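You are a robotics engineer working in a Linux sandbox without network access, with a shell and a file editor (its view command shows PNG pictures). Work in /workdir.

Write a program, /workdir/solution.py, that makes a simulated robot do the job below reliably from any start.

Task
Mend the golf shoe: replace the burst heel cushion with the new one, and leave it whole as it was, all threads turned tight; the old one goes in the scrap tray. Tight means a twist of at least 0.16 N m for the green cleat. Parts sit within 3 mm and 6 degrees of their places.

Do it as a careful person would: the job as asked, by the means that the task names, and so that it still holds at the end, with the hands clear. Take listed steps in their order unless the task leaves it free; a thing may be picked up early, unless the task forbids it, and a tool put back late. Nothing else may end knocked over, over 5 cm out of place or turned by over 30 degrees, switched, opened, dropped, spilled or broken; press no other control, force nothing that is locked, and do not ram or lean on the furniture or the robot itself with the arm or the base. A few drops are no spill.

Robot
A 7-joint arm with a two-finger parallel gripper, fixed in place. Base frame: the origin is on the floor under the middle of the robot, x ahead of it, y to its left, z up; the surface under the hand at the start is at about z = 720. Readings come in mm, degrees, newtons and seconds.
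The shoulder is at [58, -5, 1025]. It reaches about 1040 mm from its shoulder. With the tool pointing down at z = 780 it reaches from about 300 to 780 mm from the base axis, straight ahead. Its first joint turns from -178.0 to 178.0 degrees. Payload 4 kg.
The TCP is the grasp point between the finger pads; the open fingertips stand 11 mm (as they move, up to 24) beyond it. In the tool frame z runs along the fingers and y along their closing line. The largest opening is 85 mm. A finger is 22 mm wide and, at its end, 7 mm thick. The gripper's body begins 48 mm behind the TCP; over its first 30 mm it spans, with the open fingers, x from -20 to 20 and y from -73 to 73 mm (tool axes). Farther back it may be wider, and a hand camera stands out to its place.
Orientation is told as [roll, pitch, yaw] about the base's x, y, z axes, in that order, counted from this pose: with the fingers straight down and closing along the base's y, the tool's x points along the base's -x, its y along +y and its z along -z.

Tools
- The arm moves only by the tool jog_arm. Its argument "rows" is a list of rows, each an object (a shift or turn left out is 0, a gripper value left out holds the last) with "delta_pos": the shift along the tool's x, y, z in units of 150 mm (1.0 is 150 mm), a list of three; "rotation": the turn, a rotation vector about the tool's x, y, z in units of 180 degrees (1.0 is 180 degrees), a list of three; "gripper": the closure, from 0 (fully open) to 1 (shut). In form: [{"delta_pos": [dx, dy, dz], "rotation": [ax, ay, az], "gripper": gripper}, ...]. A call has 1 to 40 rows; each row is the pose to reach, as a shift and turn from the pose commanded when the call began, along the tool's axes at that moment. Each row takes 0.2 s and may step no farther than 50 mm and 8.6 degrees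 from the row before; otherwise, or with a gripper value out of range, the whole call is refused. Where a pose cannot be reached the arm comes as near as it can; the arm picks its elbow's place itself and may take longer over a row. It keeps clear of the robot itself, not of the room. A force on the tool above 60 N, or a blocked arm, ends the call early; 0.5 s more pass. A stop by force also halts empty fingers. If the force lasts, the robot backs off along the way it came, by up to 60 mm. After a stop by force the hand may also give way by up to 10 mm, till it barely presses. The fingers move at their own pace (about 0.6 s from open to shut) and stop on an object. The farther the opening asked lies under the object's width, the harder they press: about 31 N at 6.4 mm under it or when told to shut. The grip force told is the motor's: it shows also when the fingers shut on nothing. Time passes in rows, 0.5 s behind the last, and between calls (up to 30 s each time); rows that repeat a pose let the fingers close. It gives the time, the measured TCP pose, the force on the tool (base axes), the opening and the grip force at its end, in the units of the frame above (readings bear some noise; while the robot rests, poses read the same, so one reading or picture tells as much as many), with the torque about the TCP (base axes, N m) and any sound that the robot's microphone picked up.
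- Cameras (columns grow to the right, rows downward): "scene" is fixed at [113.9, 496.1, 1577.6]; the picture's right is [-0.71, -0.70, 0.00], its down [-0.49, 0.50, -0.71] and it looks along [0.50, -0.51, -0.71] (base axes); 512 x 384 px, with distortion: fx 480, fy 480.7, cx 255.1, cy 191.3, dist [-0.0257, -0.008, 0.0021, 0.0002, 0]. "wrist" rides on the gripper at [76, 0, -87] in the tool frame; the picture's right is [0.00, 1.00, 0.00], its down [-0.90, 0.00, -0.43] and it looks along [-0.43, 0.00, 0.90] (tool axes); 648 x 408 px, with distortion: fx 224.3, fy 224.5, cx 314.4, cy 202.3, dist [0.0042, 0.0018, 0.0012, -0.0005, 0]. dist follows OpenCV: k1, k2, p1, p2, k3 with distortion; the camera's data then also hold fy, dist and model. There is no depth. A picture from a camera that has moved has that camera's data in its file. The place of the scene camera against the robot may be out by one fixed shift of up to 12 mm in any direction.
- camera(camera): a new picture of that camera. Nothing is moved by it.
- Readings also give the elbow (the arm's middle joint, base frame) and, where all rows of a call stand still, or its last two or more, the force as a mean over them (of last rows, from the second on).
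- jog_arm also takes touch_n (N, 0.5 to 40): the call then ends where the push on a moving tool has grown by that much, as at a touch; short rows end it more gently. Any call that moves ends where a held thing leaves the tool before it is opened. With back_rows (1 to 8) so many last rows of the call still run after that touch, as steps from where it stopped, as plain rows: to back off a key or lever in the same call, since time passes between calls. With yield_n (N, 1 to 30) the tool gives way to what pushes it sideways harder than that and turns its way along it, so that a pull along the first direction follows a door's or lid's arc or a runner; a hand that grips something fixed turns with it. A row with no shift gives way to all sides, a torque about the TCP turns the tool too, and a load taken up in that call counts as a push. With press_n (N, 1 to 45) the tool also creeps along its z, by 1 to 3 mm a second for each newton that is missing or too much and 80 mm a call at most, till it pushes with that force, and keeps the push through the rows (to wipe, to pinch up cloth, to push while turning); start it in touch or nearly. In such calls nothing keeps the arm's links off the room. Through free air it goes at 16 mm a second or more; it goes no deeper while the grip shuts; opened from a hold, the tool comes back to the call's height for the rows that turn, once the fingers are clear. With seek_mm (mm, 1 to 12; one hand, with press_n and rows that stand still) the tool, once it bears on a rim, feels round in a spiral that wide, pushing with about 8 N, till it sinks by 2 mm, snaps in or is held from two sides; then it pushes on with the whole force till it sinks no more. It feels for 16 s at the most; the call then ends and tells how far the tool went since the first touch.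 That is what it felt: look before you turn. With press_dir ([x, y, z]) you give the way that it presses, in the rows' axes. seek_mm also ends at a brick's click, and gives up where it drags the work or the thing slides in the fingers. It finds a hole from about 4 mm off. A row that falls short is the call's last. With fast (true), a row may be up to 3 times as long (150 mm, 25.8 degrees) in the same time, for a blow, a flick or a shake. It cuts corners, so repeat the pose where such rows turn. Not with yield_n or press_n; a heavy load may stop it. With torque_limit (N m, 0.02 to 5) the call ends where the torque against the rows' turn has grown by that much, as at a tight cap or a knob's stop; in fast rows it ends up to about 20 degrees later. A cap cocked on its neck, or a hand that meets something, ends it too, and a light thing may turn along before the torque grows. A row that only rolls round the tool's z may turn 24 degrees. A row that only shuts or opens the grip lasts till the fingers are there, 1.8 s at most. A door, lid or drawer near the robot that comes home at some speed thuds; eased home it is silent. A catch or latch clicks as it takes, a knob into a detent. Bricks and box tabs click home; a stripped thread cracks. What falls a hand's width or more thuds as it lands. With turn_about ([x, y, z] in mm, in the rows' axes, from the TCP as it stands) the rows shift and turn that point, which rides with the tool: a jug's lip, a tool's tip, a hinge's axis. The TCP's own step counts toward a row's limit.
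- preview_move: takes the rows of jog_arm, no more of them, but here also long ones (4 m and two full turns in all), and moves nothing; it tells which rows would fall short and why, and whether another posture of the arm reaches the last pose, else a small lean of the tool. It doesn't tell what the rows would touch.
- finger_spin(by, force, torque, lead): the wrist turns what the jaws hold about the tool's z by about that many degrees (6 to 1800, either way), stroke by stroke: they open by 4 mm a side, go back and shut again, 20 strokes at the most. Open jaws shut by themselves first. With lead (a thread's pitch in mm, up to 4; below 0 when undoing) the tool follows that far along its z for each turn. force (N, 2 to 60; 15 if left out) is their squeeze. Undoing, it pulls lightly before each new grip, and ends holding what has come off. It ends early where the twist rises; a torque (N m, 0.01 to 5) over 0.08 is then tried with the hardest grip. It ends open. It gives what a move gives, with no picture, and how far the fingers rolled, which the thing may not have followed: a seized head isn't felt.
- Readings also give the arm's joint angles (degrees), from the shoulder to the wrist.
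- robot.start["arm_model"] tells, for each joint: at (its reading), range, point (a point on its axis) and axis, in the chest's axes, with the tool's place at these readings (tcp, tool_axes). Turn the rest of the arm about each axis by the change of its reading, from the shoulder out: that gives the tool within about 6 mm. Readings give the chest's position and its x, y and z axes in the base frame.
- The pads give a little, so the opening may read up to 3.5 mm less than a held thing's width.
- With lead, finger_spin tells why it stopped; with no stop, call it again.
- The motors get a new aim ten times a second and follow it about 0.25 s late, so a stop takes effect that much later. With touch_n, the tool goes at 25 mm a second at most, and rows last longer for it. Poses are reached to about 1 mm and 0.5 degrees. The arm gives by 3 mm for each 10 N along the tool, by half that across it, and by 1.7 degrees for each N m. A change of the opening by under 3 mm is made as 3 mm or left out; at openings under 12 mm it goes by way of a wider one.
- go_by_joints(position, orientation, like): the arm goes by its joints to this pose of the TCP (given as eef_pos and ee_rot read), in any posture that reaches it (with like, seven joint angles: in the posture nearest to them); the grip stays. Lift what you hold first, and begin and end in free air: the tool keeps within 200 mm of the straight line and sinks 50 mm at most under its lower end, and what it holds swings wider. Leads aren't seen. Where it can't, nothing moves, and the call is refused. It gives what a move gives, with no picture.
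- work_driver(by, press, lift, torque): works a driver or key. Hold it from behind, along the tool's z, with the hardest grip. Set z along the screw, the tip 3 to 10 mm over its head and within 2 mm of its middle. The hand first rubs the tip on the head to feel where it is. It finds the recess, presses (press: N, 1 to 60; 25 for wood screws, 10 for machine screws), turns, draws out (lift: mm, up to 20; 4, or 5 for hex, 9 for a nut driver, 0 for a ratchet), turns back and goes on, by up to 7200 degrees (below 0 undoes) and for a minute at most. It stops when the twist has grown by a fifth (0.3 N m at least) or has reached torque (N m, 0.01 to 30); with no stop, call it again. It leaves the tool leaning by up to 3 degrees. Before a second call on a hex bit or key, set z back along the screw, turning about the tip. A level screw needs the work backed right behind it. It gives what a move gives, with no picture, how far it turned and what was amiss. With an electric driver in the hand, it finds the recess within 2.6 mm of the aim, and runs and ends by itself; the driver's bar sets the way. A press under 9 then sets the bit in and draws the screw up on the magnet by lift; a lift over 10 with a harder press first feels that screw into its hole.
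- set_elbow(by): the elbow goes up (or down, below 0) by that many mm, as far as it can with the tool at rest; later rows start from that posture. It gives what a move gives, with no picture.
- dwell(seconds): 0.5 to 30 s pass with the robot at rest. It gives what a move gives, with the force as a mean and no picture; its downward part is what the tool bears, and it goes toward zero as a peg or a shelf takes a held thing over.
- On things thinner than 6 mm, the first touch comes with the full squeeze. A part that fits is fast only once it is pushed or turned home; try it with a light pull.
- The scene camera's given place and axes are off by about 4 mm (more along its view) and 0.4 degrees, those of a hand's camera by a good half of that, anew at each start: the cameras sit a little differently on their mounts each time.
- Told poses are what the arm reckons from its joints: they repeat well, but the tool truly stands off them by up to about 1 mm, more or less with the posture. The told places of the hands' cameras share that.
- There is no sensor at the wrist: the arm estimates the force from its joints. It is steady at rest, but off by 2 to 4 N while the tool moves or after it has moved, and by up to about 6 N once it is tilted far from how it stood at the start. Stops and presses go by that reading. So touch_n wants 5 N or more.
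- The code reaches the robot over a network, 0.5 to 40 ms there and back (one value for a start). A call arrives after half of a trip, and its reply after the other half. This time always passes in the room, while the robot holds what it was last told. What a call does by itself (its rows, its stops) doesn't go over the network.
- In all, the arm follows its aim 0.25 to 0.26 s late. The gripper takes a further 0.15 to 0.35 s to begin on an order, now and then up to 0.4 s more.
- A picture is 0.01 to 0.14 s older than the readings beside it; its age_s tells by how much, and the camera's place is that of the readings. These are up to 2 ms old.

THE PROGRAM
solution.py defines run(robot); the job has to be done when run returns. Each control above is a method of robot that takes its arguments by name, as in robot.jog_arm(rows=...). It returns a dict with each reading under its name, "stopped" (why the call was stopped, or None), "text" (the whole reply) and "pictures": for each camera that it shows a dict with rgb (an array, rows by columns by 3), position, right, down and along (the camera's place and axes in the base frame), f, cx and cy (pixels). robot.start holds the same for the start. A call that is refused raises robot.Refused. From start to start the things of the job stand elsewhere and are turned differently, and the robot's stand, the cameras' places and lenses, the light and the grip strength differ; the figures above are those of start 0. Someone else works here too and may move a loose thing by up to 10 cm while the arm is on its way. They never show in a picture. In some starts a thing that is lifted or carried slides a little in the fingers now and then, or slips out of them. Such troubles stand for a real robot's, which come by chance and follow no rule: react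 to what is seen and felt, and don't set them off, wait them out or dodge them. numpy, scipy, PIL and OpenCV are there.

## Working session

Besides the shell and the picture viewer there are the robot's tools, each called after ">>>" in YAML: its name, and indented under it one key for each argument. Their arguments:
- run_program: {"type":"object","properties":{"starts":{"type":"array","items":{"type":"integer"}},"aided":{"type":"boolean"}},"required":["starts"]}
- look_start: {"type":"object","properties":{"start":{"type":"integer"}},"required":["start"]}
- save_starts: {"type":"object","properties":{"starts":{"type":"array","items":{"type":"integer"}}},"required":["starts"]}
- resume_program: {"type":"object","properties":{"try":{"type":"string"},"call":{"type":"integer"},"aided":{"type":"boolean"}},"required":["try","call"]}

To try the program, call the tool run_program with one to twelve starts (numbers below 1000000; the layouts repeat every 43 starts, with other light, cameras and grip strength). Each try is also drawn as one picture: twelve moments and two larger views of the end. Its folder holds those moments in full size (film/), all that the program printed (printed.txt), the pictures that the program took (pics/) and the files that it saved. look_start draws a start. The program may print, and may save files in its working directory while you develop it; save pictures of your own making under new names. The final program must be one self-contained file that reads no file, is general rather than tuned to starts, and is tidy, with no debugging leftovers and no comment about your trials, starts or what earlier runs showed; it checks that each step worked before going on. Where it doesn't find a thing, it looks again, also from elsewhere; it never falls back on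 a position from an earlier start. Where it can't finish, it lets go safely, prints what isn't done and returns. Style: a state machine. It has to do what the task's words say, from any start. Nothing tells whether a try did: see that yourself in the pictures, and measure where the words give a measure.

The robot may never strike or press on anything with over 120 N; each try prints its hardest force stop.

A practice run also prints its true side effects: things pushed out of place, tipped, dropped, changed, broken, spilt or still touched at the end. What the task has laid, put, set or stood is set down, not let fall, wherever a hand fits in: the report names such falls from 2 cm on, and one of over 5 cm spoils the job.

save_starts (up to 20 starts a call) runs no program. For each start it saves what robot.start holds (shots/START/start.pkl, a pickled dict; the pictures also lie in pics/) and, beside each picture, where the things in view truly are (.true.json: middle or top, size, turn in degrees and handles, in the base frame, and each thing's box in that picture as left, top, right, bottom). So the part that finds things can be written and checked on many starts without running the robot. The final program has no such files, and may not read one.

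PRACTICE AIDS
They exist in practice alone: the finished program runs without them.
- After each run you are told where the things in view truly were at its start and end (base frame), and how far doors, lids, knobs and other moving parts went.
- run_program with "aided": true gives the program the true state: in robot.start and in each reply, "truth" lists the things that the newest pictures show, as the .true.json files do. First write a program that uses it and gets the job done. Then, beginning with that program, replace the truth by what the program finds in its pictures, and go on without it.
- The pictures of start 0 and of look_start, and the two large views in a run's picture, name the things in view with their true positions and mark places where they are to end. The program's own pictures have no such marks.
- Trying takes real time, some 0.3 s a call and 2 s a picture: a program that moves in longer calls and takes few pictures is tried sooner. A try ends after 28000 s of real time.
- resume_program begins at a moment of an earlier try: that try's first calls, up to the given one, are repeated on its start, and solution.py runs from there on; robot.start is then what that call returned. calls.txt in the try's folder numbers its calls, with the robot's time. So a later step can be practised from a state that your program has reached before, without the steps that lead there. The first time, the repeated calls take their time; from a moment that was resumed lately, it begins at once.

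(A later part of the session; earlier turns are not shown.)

```bash
cd /workdir && cut -c1-260 runs/012_start1/log.txt | head -210
```

```text
== find_shoe the rear heel cleat (call 0, real 0)
1 10s go_ 0  [ 641.    12.  1080.7] [   0.1   -0.3 -119.1] F [-2.1 -2.1  0.5] w 85.2 0.1 q37 9 63 
2 picture
== measure_shoe the rear heel cleat (call 2, real 8)
3 12s jog 4  [630.  -69.6 975.1] [  0.1   0.7 -88.8] F [-1.2 -0.4  1.2] w 85.2 0.1 q37 2 100 
4 picture
      bundle [5] [-0. -0.  0.  0.  0.  0.] shoe [632.04  13.41 859.4 ] -90.01 miss 0.05
5 14s jog 10  [ 615.7   -9.3 1009.2] [   0.1    0.2 -170.3] F [-0.6  0.3  0. ] w 85.2 0.0 q37 21 19 
6 picture
      bundle [5, 5] [ 0.   -0.   -0.    0.01  0.01  0.  ] shoe [631.94  13.93 859.76] -90.01 miss 0.20
7 16s jog 4  [567.8 -98.2 974.8] [ -0.2   0.1 160.1] F [-0.3  1.  -0.5] w 85.2 0.0 q37 30 4 
8 picture
      bundle [5, 5, 5] [ 0.   -0.   -0.    0.07  0.01  0.  ] shoe [631.88  16.25 860.36] -89.99 miss 0.24
9 18s jog 9  [632.3 -33.  974.7] [ 0.1  0.1 90. ] F [-1.6  0.5 -0.1] w 85.2 0.0 q37 44 -68 
10 picture
      bundle [5, 5, 5, 5] [ 0.   -0.   -0.    0.48  0.22  0.  ] shoe [632.76  15.64 858.96] -89.82 miss 0.25
      bundle [5, 5, 5, 5] [ 0.87 -1.58 -0.38  0.09  0.05  0.11] shoe [633.21  15.34 858.93] -90.05 miss 0.06
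11 20s jog 2  [633.6  14.6 918.7] [ 0.2  0.  90. ] F [-2.3 -1.6  1.8] w 0.0 29.7 q37 44 -70 
12 22s jog 10 {'touch_n': 6.0} [632.6  15.3 910.1] [ 0.2  0.  90. ] F [-2.3 -0.3  3. ] w 0.0 29.9 q37 43 -70 stopped in row 7: TOUCH
13 22s jog 1  [633.2  15.2 939.4] [ 0.1  0.  90. ] F [-1.4  0.3  0.5] w 0.0 29.5 q37 44 -71 
      bundle [5, 5, 5, 5] [ 0.87 -1.03 -1.57  0.09  0.05  0.11] shoe [633.21  15.34 860.25] -90.05 miss 0.06
== begin_task the rear heel cleat (call 13, real 31)
14 23s jog 1  [633.5  15.6 966.4] [ 0.1  0.  90. ] F [ 0.4 -0.3 -0.8] w 0.0 30.0 q37 44 -72 
15 24s jog 2  [632.6 -35.  964.9] [ 0.1 -0.1 90.1] F [-0.9  0.2 -0.7] w 85.2 0.1 q37 44 -67 
16 picture
      watch_shoe True [633.39  15.38 860.25] -90.05
== unscrew the rear heel cleat (call 16, real 35)
17 26s jog 2  [633.9  46.3 933.6] [-0.2  0.2 89.9] F [-1.   0.4 -0.2] w 36.4 0.2 q37 44 -74 
18 27s jog 5 {'touch_n': 6.0} [633.3  46.7 912.1] [-0.2  0.  90. ] F [-0.4 -0.4  1.8] w 36.4 0.0 q37 43 -73 
19 28s jog 1  [633.3  46.7 912.2] [-0.2  0.  90. ] F [-0.4 -0.3  1.8] w 36.4 0.1 q37 44 -73 
20 28s jog 1  [634.   46.1 912.5] [-0.2  0.  90. ] F [-1.  -0.1  1.4] w 36.4 0.0 q37 43 -73 
21 29s jog 1  [633.4  46.6 912.1] [ 0.5  0.  90. ] F [-1.3  0.2  1.4] w 36.4 0.0 q37 43 -74 
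22 106s fin 0 {'by': -1800, 'lead': -1.25, 'torque': 0.5} [633.1  46.6 916.5] [-0.4 -0.2  9.4] F [-2.2  0.  -0.3] w 34.8 0.0 q37 -38 166  fingers rolled: -1000.0 strokes: 6
23 125s fin 0 {'by': -1800, 'lead': -1.25, 'torque': 0.5} [632.9  46.2 922.2] [-0.3 -0.1  9.4] F [1.1 0.4 0.2] w 22.8 36.9 q37 -39 166 it has come off its thread and is still held fingers rolled: -180.0 strokes: 2
24 126s jog 5  [633.3  46.  947.4] [-0.3 -0.1  9.4] F [-0.6  0.5 -1.5] w 22.8 37.0 q37 -40 167 
== park the rear heel cleat (call 24, real 254)
25 127s jog 1  [632.8  46.2 964.9] [-0.3 -0.1  9.4] F [-0.1  0.8 -1. ] w 22.8 37.0 q37 -40 167 
26 picture
      feel_hold True [ -1.1   -0.04 -26.58  -0.02   0.02  -0.  ]
27 132s jog 20  [557.1  58.1 965.2] [  -0.2    0.1 -155. ] F [-0.2  0.1 -0.6] w 22.8 36.7 q37 -3 17 
28 135s jog 14  [503.5  66.2 965.2] [ 0.1  0.1 89.9] F [0.3 0.8 0.4] w 22.8 37.0 q37 23 -89 
29 137s jog 6  [503.7  67.  785.4] [ 0.  -0.2 90.1] F [-1.  -0.3 -0.4] w 22.8 36.6 q37 17 -81 
30 137s jog 1  [503.4  66.6 766.3] [ 0.  -0.2 90.1] F [-2.1  0.2  0.3] w 22.8 36.7 q37 16 -80 
31 139s jog 7 {'touch_n': 6.0} [503.7  66.5 758.1] [ 0.  -0.1 90.1] F [-1.8 -0.4  1.3] w 22.8 36.7 q37 16 -80 stopped in row 5: TOUCH
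32 140s jog 1  [503.6  66.5 758. ] [ 0.  -0.1 90.1] F [-1.8 -0.4  0.9] w 36.0 0.1 q37 16 -80 
33 141s jog 3  [502.9  67.  803.4] [ 0.  -0.2 90.1] F [-1.1 -0.5 -0.8] w 36.0 0.0 q37 18 -82 
== end_task the rear heel cleat (call 33, real 277)
== begin_task the front heel cleat (call 33, real 277)
34 143s jog 5  [503.   67.4 965.4] [-0.1 -0.1 90.1] F [ 0.1  0.7 -1.8] w 36.0 0.1 q37 24 -88 
35 144s jog 4  [633.2 -35.1 965.1] [ 0.   0.1 89.8] F [0.1 0.3 1.3] w 85.2 0.1 q37 24 -76 
36 145s jog 1  [633.1 -34.9 965.1] [ 0.   0.1 89.8] F [0.1 0.4 1.3] w 85.2 0.0 q37 24 -76 
37 picture
      watch_shoe True [633.2   15.35 860.25] -90.06
== unscrew the front heel cleat (call 37, real 282)
38 147s jog 1  [633.2 -15.9 934.5] [ 0.2  0.1 89.8] F [-0.1  1.5 -0.6] w 36.4 0.1 q37 23 -78 
39 148s jog 5 {'touch_n': 6.0} [633.4 -15.1 912.1] [ 0.3  0.1 89.9] F [-0.9  1.   2.8] w 36.4 0.0 q37 23 -77 
40 149s jog 1  [633.4 -15.1 912. ] [-0.1 -0.2 89.9] F [-1.5  0.8  2.5] w 36.4 0.1 q37 23 -77 
41 150s jog 1  [633.3 -15.2 912. ] [-0.1 -0.2 89.9] F [-1.4  0.8  2.5] w 36.4 0.1 q37 23 -77 
42 150s jog 1  [633.2 -16.6 911.9] [-0.1 -0.2 89.9] F [-1.7  1.1  2.6] w 36.4 0.1 q37 23 -77 
43 151s jog 1  [632.9 -15.9 912.3] [-0.1  0.2 90.1] F [-0.7  0.2  2. ] w 36.4 0.1 q37 23 -77 
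44 228s fin 0 {'by': -1800, 'lead': -1.25, 'torque': 0.5} [633.5 -15.7 915.3] [ 0.2 -0.7 -0.4] F [-0.6  1.5 -0.4] w 34.8 0.0 q37 -41 161  fingers rolled: -990.0 strokes: 6
45 247s fin 0 {'by': -1800, 'lead': -1.25, 'torque': 0.5} [632.7 -15.  920.9] [ 0.  -0.8 -0.3] F [-1.2 -0.6 -1.1] w 22.8 36.6 q37 -41 161 it has come off its thread and is still held fingers rolled: -180.0 strokes: 2
46 248s jog 5  [632.  -14.8 946.2] [ 0.  -0.8 -0.3] F [-0.2 -0.1 -1.4] w 22.8 36.8 q37 -42 162 
== park the front heel cleat (call 46, real 568)
47 249s jog 1  [632.  -14.4 965.1] [ 0.  -0.7 -0.3] F [-0.6  0.2 -0.4] w 22.8 36.7 q37 -42 163 
48 picture
      feel_hold True [  0.03  -0.02 -26.53  -0.07   0.07  -0.  ]
49 254s jog 20  [554.    3.  965.5] [   0.    -0.4 -163.8] F [ 0.4  0.4 -0.5] w 22.8 37.4 q37 -5 14 
50 257s jog 13  [503.2  15.2 965.4] [ 0.  -0.1 90.2] F [-0.8  1.4  0.2] w 22.8 36.6 q37 20 -84 
51 258s jog 6  [503.5  15.1 785.6] [ 0.2 -0.1 89.6] F [ 0.3 -0.9  1. ] w 22.8 36.8 q37 15 -77 
52 259s jog 1  [503.5  14.5 766. ] [ 0.1 -0.1 89.7] F [ 0.1 -0.1  0.4] w 22.8 37.1 q37 14 -77 
53 261s jog 7 {'touch_n': 6.0} [503.4  15.4 757.1] [ 0.2 -0.1 89.6] F [-0.9  0.5  0.9] w 22.8 36.6 q37 14 -76 stopped in row 6: TOUCH
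54 262s jog 1  [503.5  15.4 757.1] [ 0.1 -0.1 90.1] F [-0.8  0.1  0.7] w 36.0 0.0 q37 14 -76 
55 263s jog 3  [503.1  15.3 801.6] [ 0.1  0.  90.2] F [-0.8  0.8 -2.2] w 36.0 0.0 q37 16 -77 
== end_task the front heel cleat (call 55, real 588)
== begin_task the heel's three layers (call 55, real 588)
56 265s jog 5  [503.   15.9 965.7] [ 0.1 -0.1 90.1] F [-0.6 -0.5 -0.4] w 36.0 0.0 q37 21 -83 
57 266s jog 4  [632.8 -35.5 965. ] [-0.2  0.1 89.9] F [-2.3  1.1 -0.7] w 85.2 0.0 q37 20 -78 
58 267s jog 1  [632.4 -35.2 965. ] [-0.2  0.1 89.9] F [-2.3  1.1 -0.7] w 85.2 0.1 q37 20 -78 
59 picture
      watch_shoe True [633.29  15.23 860.25] -90.06
== grasp the heel's three layers (call 59, real 592)
60 268s jog 2  [633.6   5.5 928.4] [-0.1  0.  89.9] F [-1.4 -0.8 -1. ] w 70.4 0.0 q37 20 -81 
61 picture
      spot r25 [ 4.08  0.5   0.   -0.   -0.    0.02] sup 0.61 seen 1.00
62 269s jog 1  [633.4   1.7 913. ] [-0.1  0.  89.9] F [-0.6 -0.4  0.2] w 70.4 0.1 q37 20 -80 
63 271s jog 7 {'touch_n': 6.0} [633.8   1.3 883.3] [-0.1  0.  89.9] F [-3.2 -0.4  0.8] w 70.4 0.0 q37 19 -80 
64 273s jog 1  [633.7   1.6 883.5] [-0.2  0.  89.9] F [-3.7 -0.1  0.2] w 57.2 36.6 q37 19 -80 
65 275s jog 7  [633.6   1.2 925.1] [-0.2  0.  89.9] F [-1.6 -0.4 -2.1] w 57.2 36.6 q37 20 -80 
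== park the heel's three layers (call 65, real 604)
66 276s jog 2  [633.9   1.2 965.3] [ 0.4  0.  89.9] F [-1.3  0.8 -1.7] w 57.2 36.5 q37 20 -81 
67 picture
      feel_hold True [ 13.79   0.39 -23.16  -0.03   0.12  -1.2 ]
68 278s jog 4  [504.7 -88.3 964.9] [ 0.  -0.4 91.2] F [-1.   0.2 -0.1] w 57.2 36.2 q37 22 -68 
69 280s jog 7  [504.6 -89.4 781.8] [-0.1 -0.1 91.1] F [-2.5  1.9 -0.2] w 57.2 36.4 q37 16 -61 
70 281s jog 1  [503.8 -88.8 762.5] [ 0.   0.  91.1] F [-1.4  1.7  0. ] w 57.2 35.7 q37 16 -60 
71 282s jog 7 {'touch_n': 6.0} [504.2 -87.9 752.3] [-0.1  0.  91.1] F [-1.3  0.9  0.3] w 57.2 36.4 q37 15 -60 stopped in row 6: TOUCH
72 284s jog 1  [503.3 -88.3 752.5] [-0.1  0.  91.1] F [-0.8  1.   0. ] w 70.0 0.1 q37 15 -60 
73 286s jog 3  [504.1 -89.  797.8] [-0.2  0.  91.1] F [-1.5  0.7 -0.9] w 70.0 0.0 q37 18 -62 
== end_task the heel's three layers (call 73, real 628)
== begin_task the burst cushion (call 73, real 628)
74 287s jog 5  [504.1 -89.4 965.5] [-0.2  0.  91.1] F [-2.4  1.2 -1.4] w 70.0 0.0 q37 23 -68 
75 289s jog 4  [633.  -34.4 964.4] [ 0.4  0.  89.9] F [-0.5  0.5  0.3] w 85.2 0.1 q37 22 -77 
76 289s jog 1  [633.6 -35.2 965.3] [ 0.3  0.  89.9] F [-0.4  0.4 -0.7] w 85.2 0.0 q37 22 -77 
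77 picture
      watch_shoe True [633.32  15.28 860.25] -90.06
== grasp the burst cushion (call 77, real 632)
78 291s jog 2  [633.2  15.9 930.5] [ 0.  -0.2 90.3] F [-1.1 -0.9 -0.4] w 46.0 0.1 q37 21 -81 
79 picture
      spot r25 [  -0.06    0.09   -5.      0.     -0.   -179.75] sup 0.89 seen 1.00
80 292s jog 2  [632.8  15.7 905.5] [ 0.1 -0.2 90.4] F [-1.1 -0.5  0.1] w 46.0 0.1 q37 20 -81 
81 293s jog 4 {'touch_n': 6.0} [633.3  15.3 885.8] [-0.2  0.2 90.3] F [-0.3 -0.6  0.9] w 46.0 0.1 q37 20 -80 
82 295s jog 1  [633.2  15.4 886.4] [-0.3  0.2 90.3] F [-0.3 -1.   1.7] w 32.5 36.8 q37 20 -80 
83 297s jog 7  [634.3  14.6 928.7] [-0.3  0.2 90.3] F [-1.5  0.8 -1.1] w 32.5 36.7 q37 21 -81 
== scrap the burst cushion (call 83, real 641)
84 298s jog 2  [633.5  15.2 965.4] [-0.3  0.3 90.3] F [-1.7 -0.4 -0.4] w 32.5 36.6 q37 22 -82 
85 299s jog 5  [654.2 238.4 974.7] [ 0.2 -0.1 89.7] F [-2.4  0.6 -0.7] w 32.5 37.2 q37 20 -105 
86 picture
      spot r260 [-237.04   24.51 -131.      0.     -0.   -179.93] sup 0.74 seen 1.00
87 300s jog 1  [658.7 252.6 966.3] [ 0.1 -0.1 89.8] F [-1.   0.2  0.4] w 32.5 36.8 q37 20 -107 
88 302s jog 6  [657.8 252.2 804.1] [ 0.2 -0.1 89.8] F [-0.8  0.9 -0.8] w 32.5 36.6 q37 19 -104 
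89 304s jog 7 {'touch_n': 6.0} [658.6 251.7 769.9] [ 0.   0.1 90. ] F [0.2 0.3 1. ] w 32.5 36.9 q37 18 -103 
90 picture
91 305s jog 5 {'touch_n': 6.0} [658.  252.1 765. ] [ 0.   0.1 90. ] F [0.3 0.1 1.3] w 32.5 36.0 q37 18 -103 stopped in row 5: TOUCH
92 306s jog 1  [658.  252.  764.9] [ 0.   0.1 90. ] F [0.7 0.2 1. ] w 46.4 0.1 q37 18 -103 
93 308s jog 3  [658.5 251.8 809.8] [-0.1  0.1 90.1] F [-1.3 -0.3 -1.9] w 46.4 0.2 q37 19 -104 
== check_scrap the burst cushion (call 93, real 659)
        T new cushion [ 263.3  -24.  -122.2] 176.0 0
        T orange heel wedge [  89.4 -129.2 -123.2] -90.0 0
        T grey shank plate [ 110.4 -129.2 -110.2] -90.0 0
        T black heel tread [  89.4 -129.2 -109.2] -90.0 0
        T green cleat [115.3 -21.2  21.8] -90.0 0
        T green cleat [115.3  16.8  21.8] -90.0 0
        T green cleat [157.3  -2.1  21.8] -90.0 0
        T green cleat [ -50.6 -130.4 -124.2] 90.0 0
        T green cleat [  -0.6 -130.3 -124.2] 89.0 0
        T burst heel cushion [-236.7   24.4 -118.3] -90.0 0
        T scrap tray [-234.7   24.4 -118.3] -90.0 0
        T golf shoe [ 64.3  -0.2 -47.2] -90.0 0
94 309s jog 5  [657.6 251.6 965.1] [-0.1  0.1 90. ] F [-1.3 -0.2 -1. ] w 46.4 0.1 q37 20 -106 
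95 310s jog 1  [658.7 244.8 975.5] [-0.1  0.1 90. ] F [-1.8  0.6 -0.9] w 46.4 0.1 q37 20 -106 
96 picture
      spot r260 [-236.42   24.96 -131.      0.     -0.   -179.89] sup 0.77 seen 1.00
97 picture
== end_task the burst cushion (call 97, real 662)
== begin_task the new cushion (call 97, real 662)
== locate the new cushion (call 97, real 662)
        T new cushion [ 263.3  -24.  -122.2] 176.0 0
        T orange heel wedge [  89.4 -129.2 -123.2] -90.0 0
        T grey shank plate [ 110.4 -129.2 -110.2] -90.0 0
        T black heel tread [  89.4 -129.2 -109.2] -90.0 0
        T green cleat [115.3 -21.2  21.8] -90.0 0
        T green cleat [115.3  16.8  21.8] -90.0 0
        T green cleat [157.3  -2.1  21.8] -90.0 0
        T green cleat [ -50.6 -130.4 -124.2] 90.0 0
        T green cleat [  -0.6 -130.3 -124.2] 89.0 0
        T burst heel cushion [-236.7   24.4 -118.3] -90.0 0
        T scrap tray [-234.7   24.4 -118.3] -90.0 0
        T golf shoe [ 64.3  -0.2 -47.2] -90.0 0
98 313s jog 12  [ 614.1 -252.5  974.2] [ 0.  -0.1 90.1] F [-1.5  1.3 -1.4] w 46.4 0.0 q37 21 -57 
99 picture
      spot r260 [ 262.91  -23.26 -131.      0.     -0.    -93.53] sup 0.96 seen 1.00
== grasp the new cushion (call 99, real 666)
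100 316s jog 11  [ 609.8 -247.7  964.7] [  0.2   0.  176.3] F [-0.8  2.   0.7] w 46.4 0.0 q37 2 22 
101 318s jog 6  [ 610.2 -247.   804.3] [ -0.3   0.  176.6] F [-2.4 -0.2  1.3] w 46.4 0.0 q37 2 22 
102 picture
      spot r25 [ 263.21  -23.91 -131.      0.     -0.    -93.39] sup 0.97 seen 1.00
103 319s jog 2  [ 609.2 -247.6  780.2] [ -0.3   0.  176.6] F [-1.  -1.4  1.6] w 46.4 0.0 q37 2 22 
104 321s jog 5 {'touch_n': 6.0} [ 609.2 -246.9  759.8] [  0.3  -0.1 176.7] F [-1.8  0.6  1.1] w 46.4 0.1 q37 2 22 
105 321s jog 1  [ 608.8 -248.1  760. ] [  0.2   0.  176.6] F [-1.2  0.6  1.2] w 46.4 0.0 q37 2 22 
106 323s jog 1  [ 609.3 -248.3  760.8] [  0.3   0.  176.6] F [-2.5  1.2  3.1] w 32.5 36.3 q37 2 22 
107 324s jog 3  [ 608.6 -248.6  801.9] [  0.2   0.  176.6] F [-1.5  0.4 -1.3] w 32.5 36.4 q37 2 22 
== insert the new cushion (call 107, real 679)
108 326s jog 5  [ 608.8 -248.6  965.5] [  0.    0.  176.6] F [-1.6  0.1 -0.7] w 32.5 36.9 q37 2 22 
109 329s jog 11  [634.1 -34.6 965.4] [ 0.1 -0.1 89.8] F [-0.4 -0.7  0. ] w 32.5 36.2 q37 21 -78 
110 329s jog 1  [634.  -34.6 965.7] [ 0.  -0.2 89.8] F [-0.7 -1.1 -0.1] w 32.5 36.2 q37 21 -77 
111 picture
      watch_shoe True [633.49  15.53 860.25] -90.07
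112 picture
      feel_hold True [ -0.09  -0.01 -31.54  -0.3   -0.04  -0.05]
113 330s jog 2  [633.3  14.4 929.4] [ 0.1  0.3 89.8] F [-1.2 -1.1  0.3] w 32.5 36.4 q37 21 -82 
114 picture
      feel_hold True [ -0.09  -0.   -31.42  -0.3   -0.45  -0.05]
115 332s jog 4  [633.6  15.5 896.9] [ 0.2  0.2 89.8] F [-1.7  0.6  2. ] w 32.5 36.7 q37 20 -81 
116 332s jog 1  [634.   15.9 893.6] [ 0.6  0.5 90.3] F [-1.2 -0.4  1.7] w 32.5 36.5 q37 20 -81 
117 333s jog 1  [633.5  15.6 893.8] [ 0.2  0.2 89.8] F [-0.5 -0.1  1.5] w 32.5 36.2 q37 20 -81 
118 334s jog 1  [633.8  15.7 893.9] [ 0.2  0.2 89.8] F [-0.4  0.   1.4] w 32.5 36.5 q37 20 -81 
119 335s jog 4 {'touch_n': 8} [634.1  16.6 886.3] [ 0.1  0.4 90.1] F [0.9 2.7 3.9] w 32.5 37.0 q37 20 -81 
120 336s jog 1  [633.3  16.1 884.2] [ 0.5  0.8 90.1] F [-0.8  1.5  0.5] w 46.4 0.0 q37 20 -82 
121 337s jog 3  [633.9  16.1 930.3] [ 0.3  0.8 90.1] F [-0.5  0.4  0.5] w 46.4 0.0 q37 21 -82 
== check_seat the new cushion (call 121, real 701)
        T new cushion [0.5 0.5 3.8] 90.0 0
        T orange heel wedge [  89.7 -129.4 -123.2] -90.0 0
        T grey shank plate [ 110.7 -129.4 -110.2] -90.0 0
        T black heel tread [  89.7 -129.4 -109.2] -90.0 0
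        T green cleat [115.6 -21.4  21.8] -90.0 0
        T green cleat [115.5  16.6  21.8] -90.0 0
        T green cleat [157.5  -2.3  21.8] -90.0 0
        T green cleat [ -50.3 -130.5 -124.2] 90.0 0
        T green cleat [  -0.3 -130.5 -124.2] 89.0 0
        T burst heel cushion [-236.5   24.2 -118.3] -90.0 0
        T golf shoe [ 64.5  -0.4 -47.2] -90.0 0
        T scrap tray [-234.5   24.2 -118.3] -90.0 0
122 picture
== locate the new cushion (call 122, real 702)
        T new cushion [0.5 0.5 3.8] 90.0 0
        T orange heel wedge [  89.7 -129.4 -123.2] -90.0 0
        T grey shank plate [ 110.7 -129.4 -110.2] -90.0 0
        T black heel tread [  89.7 -129.4 -109.2] -90.0 0
        T green cleat [115.6 -21.4  21.8] -90.0 0
```

View /workdir/runs/012_start1/film.png

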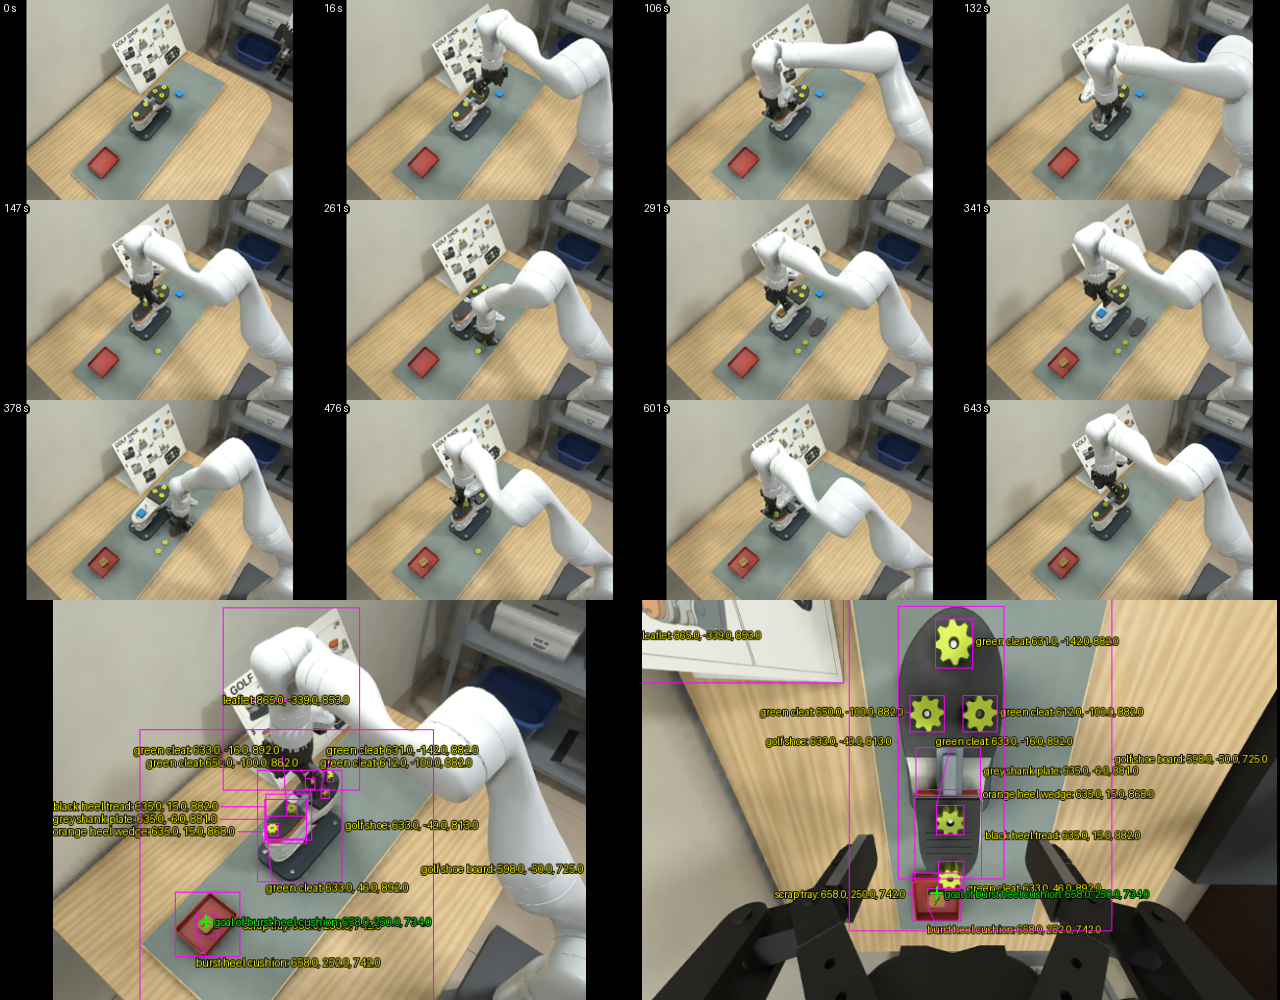

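```bash
cd /workdir && cat > dev/lg.sh <<'E'
#!/bin/bash
# lg.sh run from to : compact log
awk -v a=$2 -v b=$3 '{ if ($1 ~ /^[0-9]+$/) n=$1; if (n>=a && n<=b) print }' /workdir/runs/$1/log.txt | grep -v -E "^ +T (golf shoe|scrap tray|green cleat \[1[15])" | sed -e 's/  */ /g; s/\[ /[/g; s/ \]/]/g; s/q37 -\?[0-9]* //; s/stopped in row/row/' | cut -c1-${4:-330}
E
chmod +x dev/lg.sh; dev/lg.sh 012_start1 122 260 | grep -v "^ T"
```

```text
122 picture
== locate the new cushion (call 122, real 702)
123 338s jog 1 [633.9 16.3 965.2] [0.2 0.8 90.1] F [-1.2 0.2 0.1] w 46.4 0.1 -83 
124 339s jog 1 [634. 10.3 974.4] [0.1 0. 90.1] F [-0.8 0.4 0.9] w 46.4 0.2 -82 
125 picture
 spot r260 None
 spot r30 [0.03 0.39 -5.47 -0.28 -18.58 0.4] sup 1.00 seen 1.00
 spot r30 [0.64 0.39 -4.25 -0.31 -19.46 0.41] sup 0.99 seen 1.00
 spot r30 [1.84 0.38 -2.65 -0.44 -3.88 0.3] sup 0.69 seen 1.00
== grasp the new cushion (call 125, real 705)
126 340s jog 1 [633.6 15. 931.4] [-0.1 0. 90.5] F [-1.5 -0.9 0.7] w 46.4 0.0 -81 
127 picture
 spot r25 [-8.61 0.28 -13.26 -15.42 15.51 -89.01] sup 0.97 seen 1.00
128 341s jog 1 [633.3 15. 965.3] [-0.1 0.1 90.5] F [-0.8 0.6 0.1] w 46.4 0.1 -82 
129 342s jog 1 [633.9 23.8 964.9] [-0.1 0.1 90.] F [-1.2 0. 0.9] w 46.4 0.0 -83 
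130 342s jog 2 [633.8 25.3 922.4] [0. 0. 90.] F [-1.7 1.3 1.] w 46.4 0.0 -82 
131 picture
 spot r25 [-1.18 0.25 -6.48 26.1 -0.19 -177.88] sup 1.00 seen 1.00
132 344s jog 2 [634. 24.7 965.8] [-0.1 0.1 90.] F [-2.5 1.1 -0.3] w 46.4 0.0 -83 
133 344s jog 1 [633.7 16.1 964.7] [0.2 -0.3 90.] F [-2. 1.6 0.5] w 46.4 0.0 -82 
134 345s jog 2 [633.6 16.6 929.2] [0.2 -0.3 90.] F [-0.9 0.5 1.6] w 46.4 0.1 -82 
135 picture
 spot r25 [-0.06 0.29 -5.57 -4.28 -0.21 179.78] sup 0.86 seen 1.00
136 346s jog 2 [633.5 15.6 904.7] [-0.2 0.1 90.] F [-0.8 0.3 0.9] w 46.4 0.0 -81 
137 348s jog 4 {'touch_n': 6.0} [633.8 15.4 885.7] [-0.2 0.1 90.] F [-0.1 0.4 1.2] w 46.4 0.2 -81 
138 349s jog 1 [633.8 15.4 885.9] [-0.2 0.1 89.5] F [-0.4 0.9 1.1] w 32.5 36.9 -81 
139 351s jog 7 [634. 15.7 927.6] [-0.2 0.1 89.5] F [-1.1 0.8 -1.7] w 32.5 36.8 -82 
== insert the new cushion (call 139, real 721)
140 352s jog 2 [633.9 15.2 965.5] [-0.2 0.2 89.5] F [-0.9 0.8 -0.5] w 32.5 36.7 -83 
141 352s jog 2 [634.1 -34.2 965.9] [0.2 -0.2 89.7] F [-1.5 1.5 0.4] w 32.5 36.7 -78 
142 353s jog 1 [634.1 -34.5 965.5] [0.2 -0.1 90.2] F [-1.5 0.9 0.4] w 32.5 36.9 -77 
143 picture
 watch_shoe True [633.39 15.51 860.25] -90.07
144 picture
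 feel_hold True [0.46 -0.02 -30.85 0.06 1.89 0.27]
145 354s jog 2 [633. 14.5 928.8] [0.1 -1.4 89.7] F [-0.7 0.6 -0.7] w 32.5 36.8 -81 
146 picture
 feel_hold True [0.18 -0.01 -30.47 0.06 1.23 0.27]
147 356s jog 4 [632.9 14.5 896.4] [0.1 -1.6 89.7] F [-0.6 0. 0.] w 32.5 36.8 -80 
148 356s jog 1 [633.4 14.2 892.7] [-0.2 -1.1 89.7] F [-1. 0.3 0.4] w 32.5 36.9 -80 
149 357s jog 1 [633.3 14.2 893.] [-0.2 -1.2 89.7] F [-1. 0.3 0.4] w 32.5 37.2 -80 
150 358s jog 1 [633.3 14.2 893.] [-0.2 -1.2 89.7] F [-0.9 0.3 0.4] w 32.5 36.7 -80 
151 358s jog 1 [633.6 15.7 893.] [-0.2 -1.1 89.7] F [-1.2 -0.5 -0.4] w 32.5 36.5 -80 
152 359s jog 1 [633.4 14. 892.9] [0.1 -1.5 89.6] F [-0.7 -0.3 -0.7] w 32.5 37.2 -80 
153 360s jog 4 {'touch_n': 8} [634.1 15. 886.1] [0. -1.4 89.7] F [-2.2 1. 5.] w 32.5 36.4 -80 
154 362s jog 1 [634.2 14.9 886.2] [0.1 -1.5 89.7] F [-0.8 1.1 0.6] w 46.4 0.0 -80 
155 363s jog 3 [633.7 15.5 928.7] [-0.2 -1.1 89.7] F [-3. 0.5 -1.8] w 46.4 0.1 -81 
== check_seat the new cushion (call 155, real 745)
156 picture
== end_task the new cushion (call 156, real 746)
== begin_task the heel's three layers (call 156, real 746)
== grasp the heel's three layers (call 156, real 746)
157 364s jog 2 [634. 15.4 964.6] [-0.2 -1.1 89.7] F [-0.9 1.9 -1.8] w 46.4 0.1 -82 
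158 366s jog 4 [504. -84.2 965.3] [0.2 -0.2 89.8] F [-1.5 0.8 -0.3] w 70.4 0.1 -70 
159 368s jog 6 [502.4 -84.4 796.2] [0.1 0.1 89.8] F [-0.6 0.6 -0.2] w 70.4 0.1 -63 
160 picture
 spot r25 None
== locate the heel's three layers (call 160, real 752)
161 370s jog 5 [502.2 -84.2 965.8] [0.1 0.2 89.9] F [-0.8 0.5 -0.7] w 70.4 0.1 -70 
162 370s jog 1 [503.6 -82. 975.3] [0.1 0.2 89.9] F [-0.7 0.2 -0.2] w 70.4 0.0 -70 
163 picture
 spot r260 [90.9 -129.36 -131. -0. -0. 0.61] sup 0.96 seen 1.00
== grasp the heel's three layers (call 163, real 756)
164 372s jog 1 [504.2 -85.2 965.3] [0.2 0.1 90.4] F [-1.6 1.2 1.9] w 70.4 0.0 -69 
165 374s jog 6 [503.3 -84.9 796.7] [0. -0.2 90.4] F [-0.2 0.5 1.] w 70.4 0.0 -62 
166 picture
 spot r25 [89.15 -129.81 -131. -0. -0. 0.04] sup 0.90 seen 1.00
167 375s jog 1 [503.6 -83.8 781.8] [0. -0.2 90.4] F [-0.6 0.6 1.1] w 70.4 0.2 -61 
168 377s jog 6 {'touch_n': 6.0} [503.8 -83.5 752.1] [0.1 -0.2 89.9] F [-1.5 0.8 0.1] w 70.4 0.1 -60 
169 378s jog 1 [503.7 -83.3 752.5] [-0.2 -0.1 89.9] F [-2.3 0.1 0.5] w 57.2 35.9 -60 
170 379s jog 3 [503.5 -83.3 794.8] [-0.2 -0.1 90.] F [-1.3 0.6 -2.8] w 57.2 37.0 -62 
== insert the heel's three layers (call 170, real 771)
171 381s jog 5 [503.5 -83.2 965.3] [-0.2 -0.1 90.] F [-0.9 1. -1.3] w 57.2 36.3 -69 
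172 382s jog 4 [633.2 -33.8 963.8] [-0.1 0.2 89.9] F [-1.4 1.1 -0.4] w 57.2 36.2 -77 
173 383s jog 1 [633.1 -34.2 964.9] [-0.1 0.1 89.9] F [-1.5 0.9 -1.2] w 57.2 36.3 -77 
174 picture
 watch_shoe True [633.57 15.58 860.25] -90.07
175 picture
 feel_hold True [9.47 0.58 -23.34 -0.03 -0.04 -0.32]
176 384s jog 2 [634.3 6.1 931.3] [0.1 0. 90.3] F [-1.3 0. -0.6] w 57.2 36.1 -80 
177 picture
 feel_hold True [9.52 0.55 -23.35 -0.14 -0.09 -0.35]
178 385s jog 1 [634.5 6.2 923.4] [0.1 -0.1 90.3] F [0.1 0.1 0.] w 57.2 35.7 -80 
179 386s jog 1 [634.2 6.2 918.8] [0.2 -0.1 90.3] F [0.3 0.5 -0.1] w 57.2 36.3 -80 
180 389s jog 15 {'touch_n': 8} [634.6 5.7 883.7] [0.1 0. 90.3] F [-0.2 -0.2 3.2] w 57.2 36.1 -79 row 15: TOUCH
181 390s jog 1 [634.7 5.8 883.6] [0.5 0.3 90.3] F [0.2 0. 2.8] w 70.0 0.1 -79 
182 392s jog 3 [633.7 6.4 929.1] [0.2 0.3 90.3] F [-1.5 0.9 -1.7] w 70.0 0.0 -80 
== check_seat the heel's three layers (call 182, real 810)
183 picture
== end_task the heel's three layers (call 183, real 811)
== begin_task the front heel cleat (call 183, real 811)
== grasp the front heel cleat (call 183, real 811)
184 392s jog 2 [633.8 6.1 965.] [0.2 0.3 90.3] F [-0.4 0.9 -0.1] w 70.0 0.1 -81 
185 394s jog 3 [502.8 15.6 964.6] [-0.1 0.2 89.8] F [0.9 0.7 0.6] w 36.0 0.0 -82 
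186 396s jog 6 [503.1 15.8 801.1] [0. 0.1 89.8] F [0.2 0.4 1.5] w 36.0 0.0 -76 
187 picture
 spot r25 [-0.47 -129.94 -131. -0. -0. 95.12] sup 1.00 seen 1.00
188 397s jog 2 [504.2 16.2 772.5] [0.3 -0.1 94.8] F [-0.1 -0.2 2.] w 36.0 0.0 -71 
189 398s jog 4 {'touch_n': 6.0} [503.6 16.4 756.2] [0.3 -0.1 95.3] F [-0.5 0.1 1.2] w 36.0 0.0 -70 
190 399s jog 1 [503.5 16.4 756.3] [0.3 -0.1 95.3] F [-0.7 0.1 1.2] w 23.2 36.9 -70 
191 400s jog 3 [503.3 16.5 798.4] [0.1 -0.1 95.3] F [-0.8 0.5 -0.4] w 23.2 36.6 -71 
== insert the front heel cleat (call 191, real 821)
192 402s jog 5 [502.7 16.2 965.6] [0.1 -0.1 95.3] F [-1.7 -1.5 -0.7] w 23.2 37.3 -78 
193 403s jog 4 [633.4 -34.4 965.1] [0.1 -0.2 90.] F [-1.5 -0.4 -0.1] w 23.2 36.9 -76 
194 404s jog 1 [633.4 -34.1 965.4] [-0.1 -0.2 90.] F [-1.6 -0.4 0.3] w 23.2 37.0 -76 
195 picture
 watch_shoe True [633.59 15.51 860.25] -90.08
196 picture
 feel_hold True [0.2 -0.16 -27.1 -0.28 0.08 0.]
197 405s jog 1 [633.2 -16.1 935.5] [0.2 0.1 89.9] F [-0.4 0.7 0.1] w 23.2 36.2 -78 
198 picture
 feel_hold True [0.2 -0.16 -27.08 -0.25 0.05 0.]
199 406s jog 1 [634. -15.7 927.2] [0.2 0.1 90.] F [-1.1 1.2 0.5] w 23.2 36.8 -78 
200 406s jog 1 [633.8 -16.1 922.7] [0.2 0.1 90.] F [-1. 1.1 1.3] w 23.2 36.5 -78 
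201 407s jog 1 [632.9 -15.3 922.6] [0.2 0.1 90.] F [-0.9 1. 1.] w 23.2 36.8 -78 
202 408s jog 1 [633.7 -16.4 922.9] [0.2 0.1 90.] F [-1.8 1.2 1.3] w 23.2 37.2 -78 
203 408s jog 1 [633.4 -15.3 922.5] [0.4 -0.2 89.6] F [-1.4 0.4 0.2] w 23.2 37.7 -78 
204 409s jog 1 [633.4 -15.2 923.] [0.4 -0.1 89.6] F [-1.4 0.5 0.3] w 23.2 36.7 -78 
205 411s jog 6 {'touch_n': 8} [633.4 -15.5 915.] [0.4 -0.1 89.6] F [-0.7 0.3 2.7] w 23.2 36.9 -78 row 6: TOUCH
206 412s jog 1 [633.4 -15.5 915.] [0. -0.4 90.1] F [-0.9 0.2 2.2] w 36.0 0.1 -77 
207 413s jog 3 [633.1 -15.6 959.9] [0. -0.4 90.1] F [0.2 0.4 -1.2] w 36.0 0.1 -78 
== screw_on the front heel cleat (call 207, real 842)
208 414s jog 1 [633.5 -16. 936.4] [-0.1 0. 90.2] F [-0.8 0.9 0.4] w 36.0 0.0 -78 
209 416s jog 5 {'touch_n': 6.0} [633.4 -15.3 916.2] [0. 0. 90.1] F [-0.6 1. 1.] w 36.0 0.1 -77 
210 476s fin 0 {'by': 1800, 'lead': 1.25, 'torque': 0.22} [633.4 -16.1 914.3] [0.5 -0.3 -10.6] F [-0.4 0.8 -0.4] w 34.8 0.0 -167 fingers rolled: 820.0 strokes: 6
211 514s fin 0 {'by': 1800, 'lead': 1.25, 'torque': 0.22} [633.8 -16.7 913.2] [-0.8 -0.1 124.9] F [-1.1 0.5 0.] w 34.4 0.1 -47 the twist at the wrist rose to the torque asked for fingers rolled: 270.0 strokes: 4
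212 515s jog 2 [632.8 -16.4 965.5] [-0.8 -0.1 124.9] F [-0.8 0.9 -0.8] w 34.4 0.0 -48 
== end_task the front heel cleat (call 212, real 1111)
== begin_task the rear heel cleat (call 212, real 1111)
== grasp the rear heel cleat (call 212, real 1111)
213 517s jog 5 [503.2 65.3 965.] [-0.2 0. 90.2] F [0.5 0.7 0.1] w 34.8 0.0 -90 
214 519s jog 6 [502.7 65.4 801.] [0. -0.2 90.1] F [-1.3 1.3 0.1] w 34.8 0.0 -83 
215 picture
 spot r25 [-51.06 -130.03 -131. -0. -0. 95.48] sup 0.99 seen 1.00
216 520s jog 2 [504. 67. 772.1] [0.3 0. 95.2] F [-0.4 0.2 0.9] w 34.4 0.1 -79 
217 521s jog 4 {'touch_n': 6.0} [503.3 66.5 756.1] [0.3 0. 95.2] F [-1.2 0.8 1.2] w 34.4 0.1 -78 
218 522s jog 1 [504.1 66.8 756.3] [-0.1 -0.2 95.2] F [-1.5 0.9 0.3] w 23.2 36.5 -78 
219 523s jog 3 [502.7 66.5 798.2] [-0.1 -0.2 95.2] F [-0.8 0.4 -1.8] w 23.2 37.2 -79 
== insert the rear heel cleat (call 219, real 1119)
220 525s jog 5 [502.5 66.8 965.7] [-0.1 0.1 95.4] F [0.2 0.8 -1.] w 23.2 36.8 -85 
221 526s jog 4 [633.8 -34.8 965.5] [-0.1 0. 90.] F [-3.2 1.3 0.2] w 23.2 37.0 -77 
222 527s jog 1 [633.5 -34.3 965.2] [-0.1 -0.1 90.1] F [-3.1 1.5 0.2] w 23.2 36.9 -77 
223 picture
 watch_shoe True [633.41 15.28 860.25] -90.08
224 picture
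 feel_hold True [0.18 -0. -27.1 0.1 0.27 -0.]
225 528s jog 2 [633.1 46.6 934.9] [-0.1 0. 90.] F [-2.5 0. -0.5] w 23.2 36.5 -85 
226 picture
 feel_hold True [0.19 -0. -27.08 0.1 0.23 -0.]
227 529s jog 1 [633.9 46.7 926.] [-0.1 -0.1 90.1] F [-2.3 -0.3 0.6] w 23.2 37.0 -85 
228 530s jog 1 [632.8 46.4 923.4] [-0.1 -0.1 89.8] F [-1.8 -0.4 1.] w 23.2 36.8 -85 
229 530s jog 1 [634.3 45.8 923.] [-0.1 -0.1 89.6] F [-2.2 -0.8 0.2] w 23.2 36.9 -85 
230 531s jog 1 [633.6 45.2 923.] [0.2 -0.6 90.1] F [-1.4 -0.3 0.5] w 23.2 36.6 -84 
231 532s jog 1 [632.7 46.4 923.2] [-0.1 -0.1 90.1] F [-0.8 -0.4 0.3] w 23.2 36.7 -84 
232 532s jog 1 [632.9 46.3 923.2] [-0.1 -0.1 90.1] F [-0.7 -0.4 0.3] w 23.2 37.0 -84 
233 534s jog 6 {'touch_n': 8} [633.2 46.7 914.5] [-0.5 -0.7 89.6] F [-1.8 0.3 1.] w 23.2 37.1 -84 row 6: TOUCH
234 535s jog 1 [633.9 45.9 914.5] [-0.1 -0.3 89.6] F [-1.8 0.4 0.6] w 36.0 0.1 -85 
235 536s jog 3 [634.1 45.9 959.2] [-0.1 -0.3 89.6] F [-1. -0.4 -1.] w 36.0 0.1 -85 
== screw_on the rear heel cleat (call 235, real 1145)
236 537s jog 1 [633.7 46.6 937.2] [0.2 -0.1 90.1] F [-1.6 0.6 -0.5] w 36.0 0.1 -85 
237 539s jog 5 {'touch_n': 6.0} [633.7 45.7 915.7] [0.3 0. 90.1] F [-0.5 1.5 0.9] w 36.0 0.1 -84 
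238 540s jog 1 [634. 45.8 916.] [0.2 0. 90.1] F [-0.4 1.5 0.9] w 36.0 0.1 -84 
239 540s jog 1 [633.5 46.2 917.2] [-0.1 0.4 89.6] F [-0.6 1.2 0.1] w 36.0 0.0 -85 
240 541s jog 1 [633.2 47.1 916.7] [-0.2 -0.1 90.1] F [-1.1 0.6 -0.9] w 36.0 0.0 -84 
241 542s jog 1 [633.1 46.6 916.3] [-0.1 -0.1 90.] F [-1.2 0.7 -0.9] w 36.0 0.1 -84 
242 602s fin 0 {'by': 1800, 'lead': 1.25, 'torque': 0.22} [633.1 45.8 914.8] [0.6 -0.5 0.2] F [-1. 1.8 0.7] w 34.8 0.0 -164 fingers rolled: 810.0 strokes: 6
243 640s fin 0 {'by': 1800, 'lead': 1.25, 'torque': 0.22} [633.1 46.5 914.1] [-0.4 -0.7 116.4] F [-1.4 0.4 0.3] w 34.8 0.0 -61 the twist at the wrist rose to the torque asked for fingers rolled: 270.0 strokes: 4
244 640s jog 2 [633.1 46.1 964.9] [-0.4 -0.6 116.3] F [-2. 0.6 -1.] w 34.8 0.0 -61 
== end_task the rear heel cleat (call 244, real 1438)
== finish (call 244, real 1438)
245 642s jog 4 [633.2 -35.2 965.] [-0.2 -0.2 90.1] F [-1.3 -0.4 -1.1] w 85.2 0.1 -77 
246 643s jog 1 [633.2 -34.6 965.2] [0.2 0.2 90.2] F [-1. -0.9 -0.8] w 85.2 0.1 -77 
247 picture
 watch_shoe True [633.48 15.27 860.25] -90.09
```

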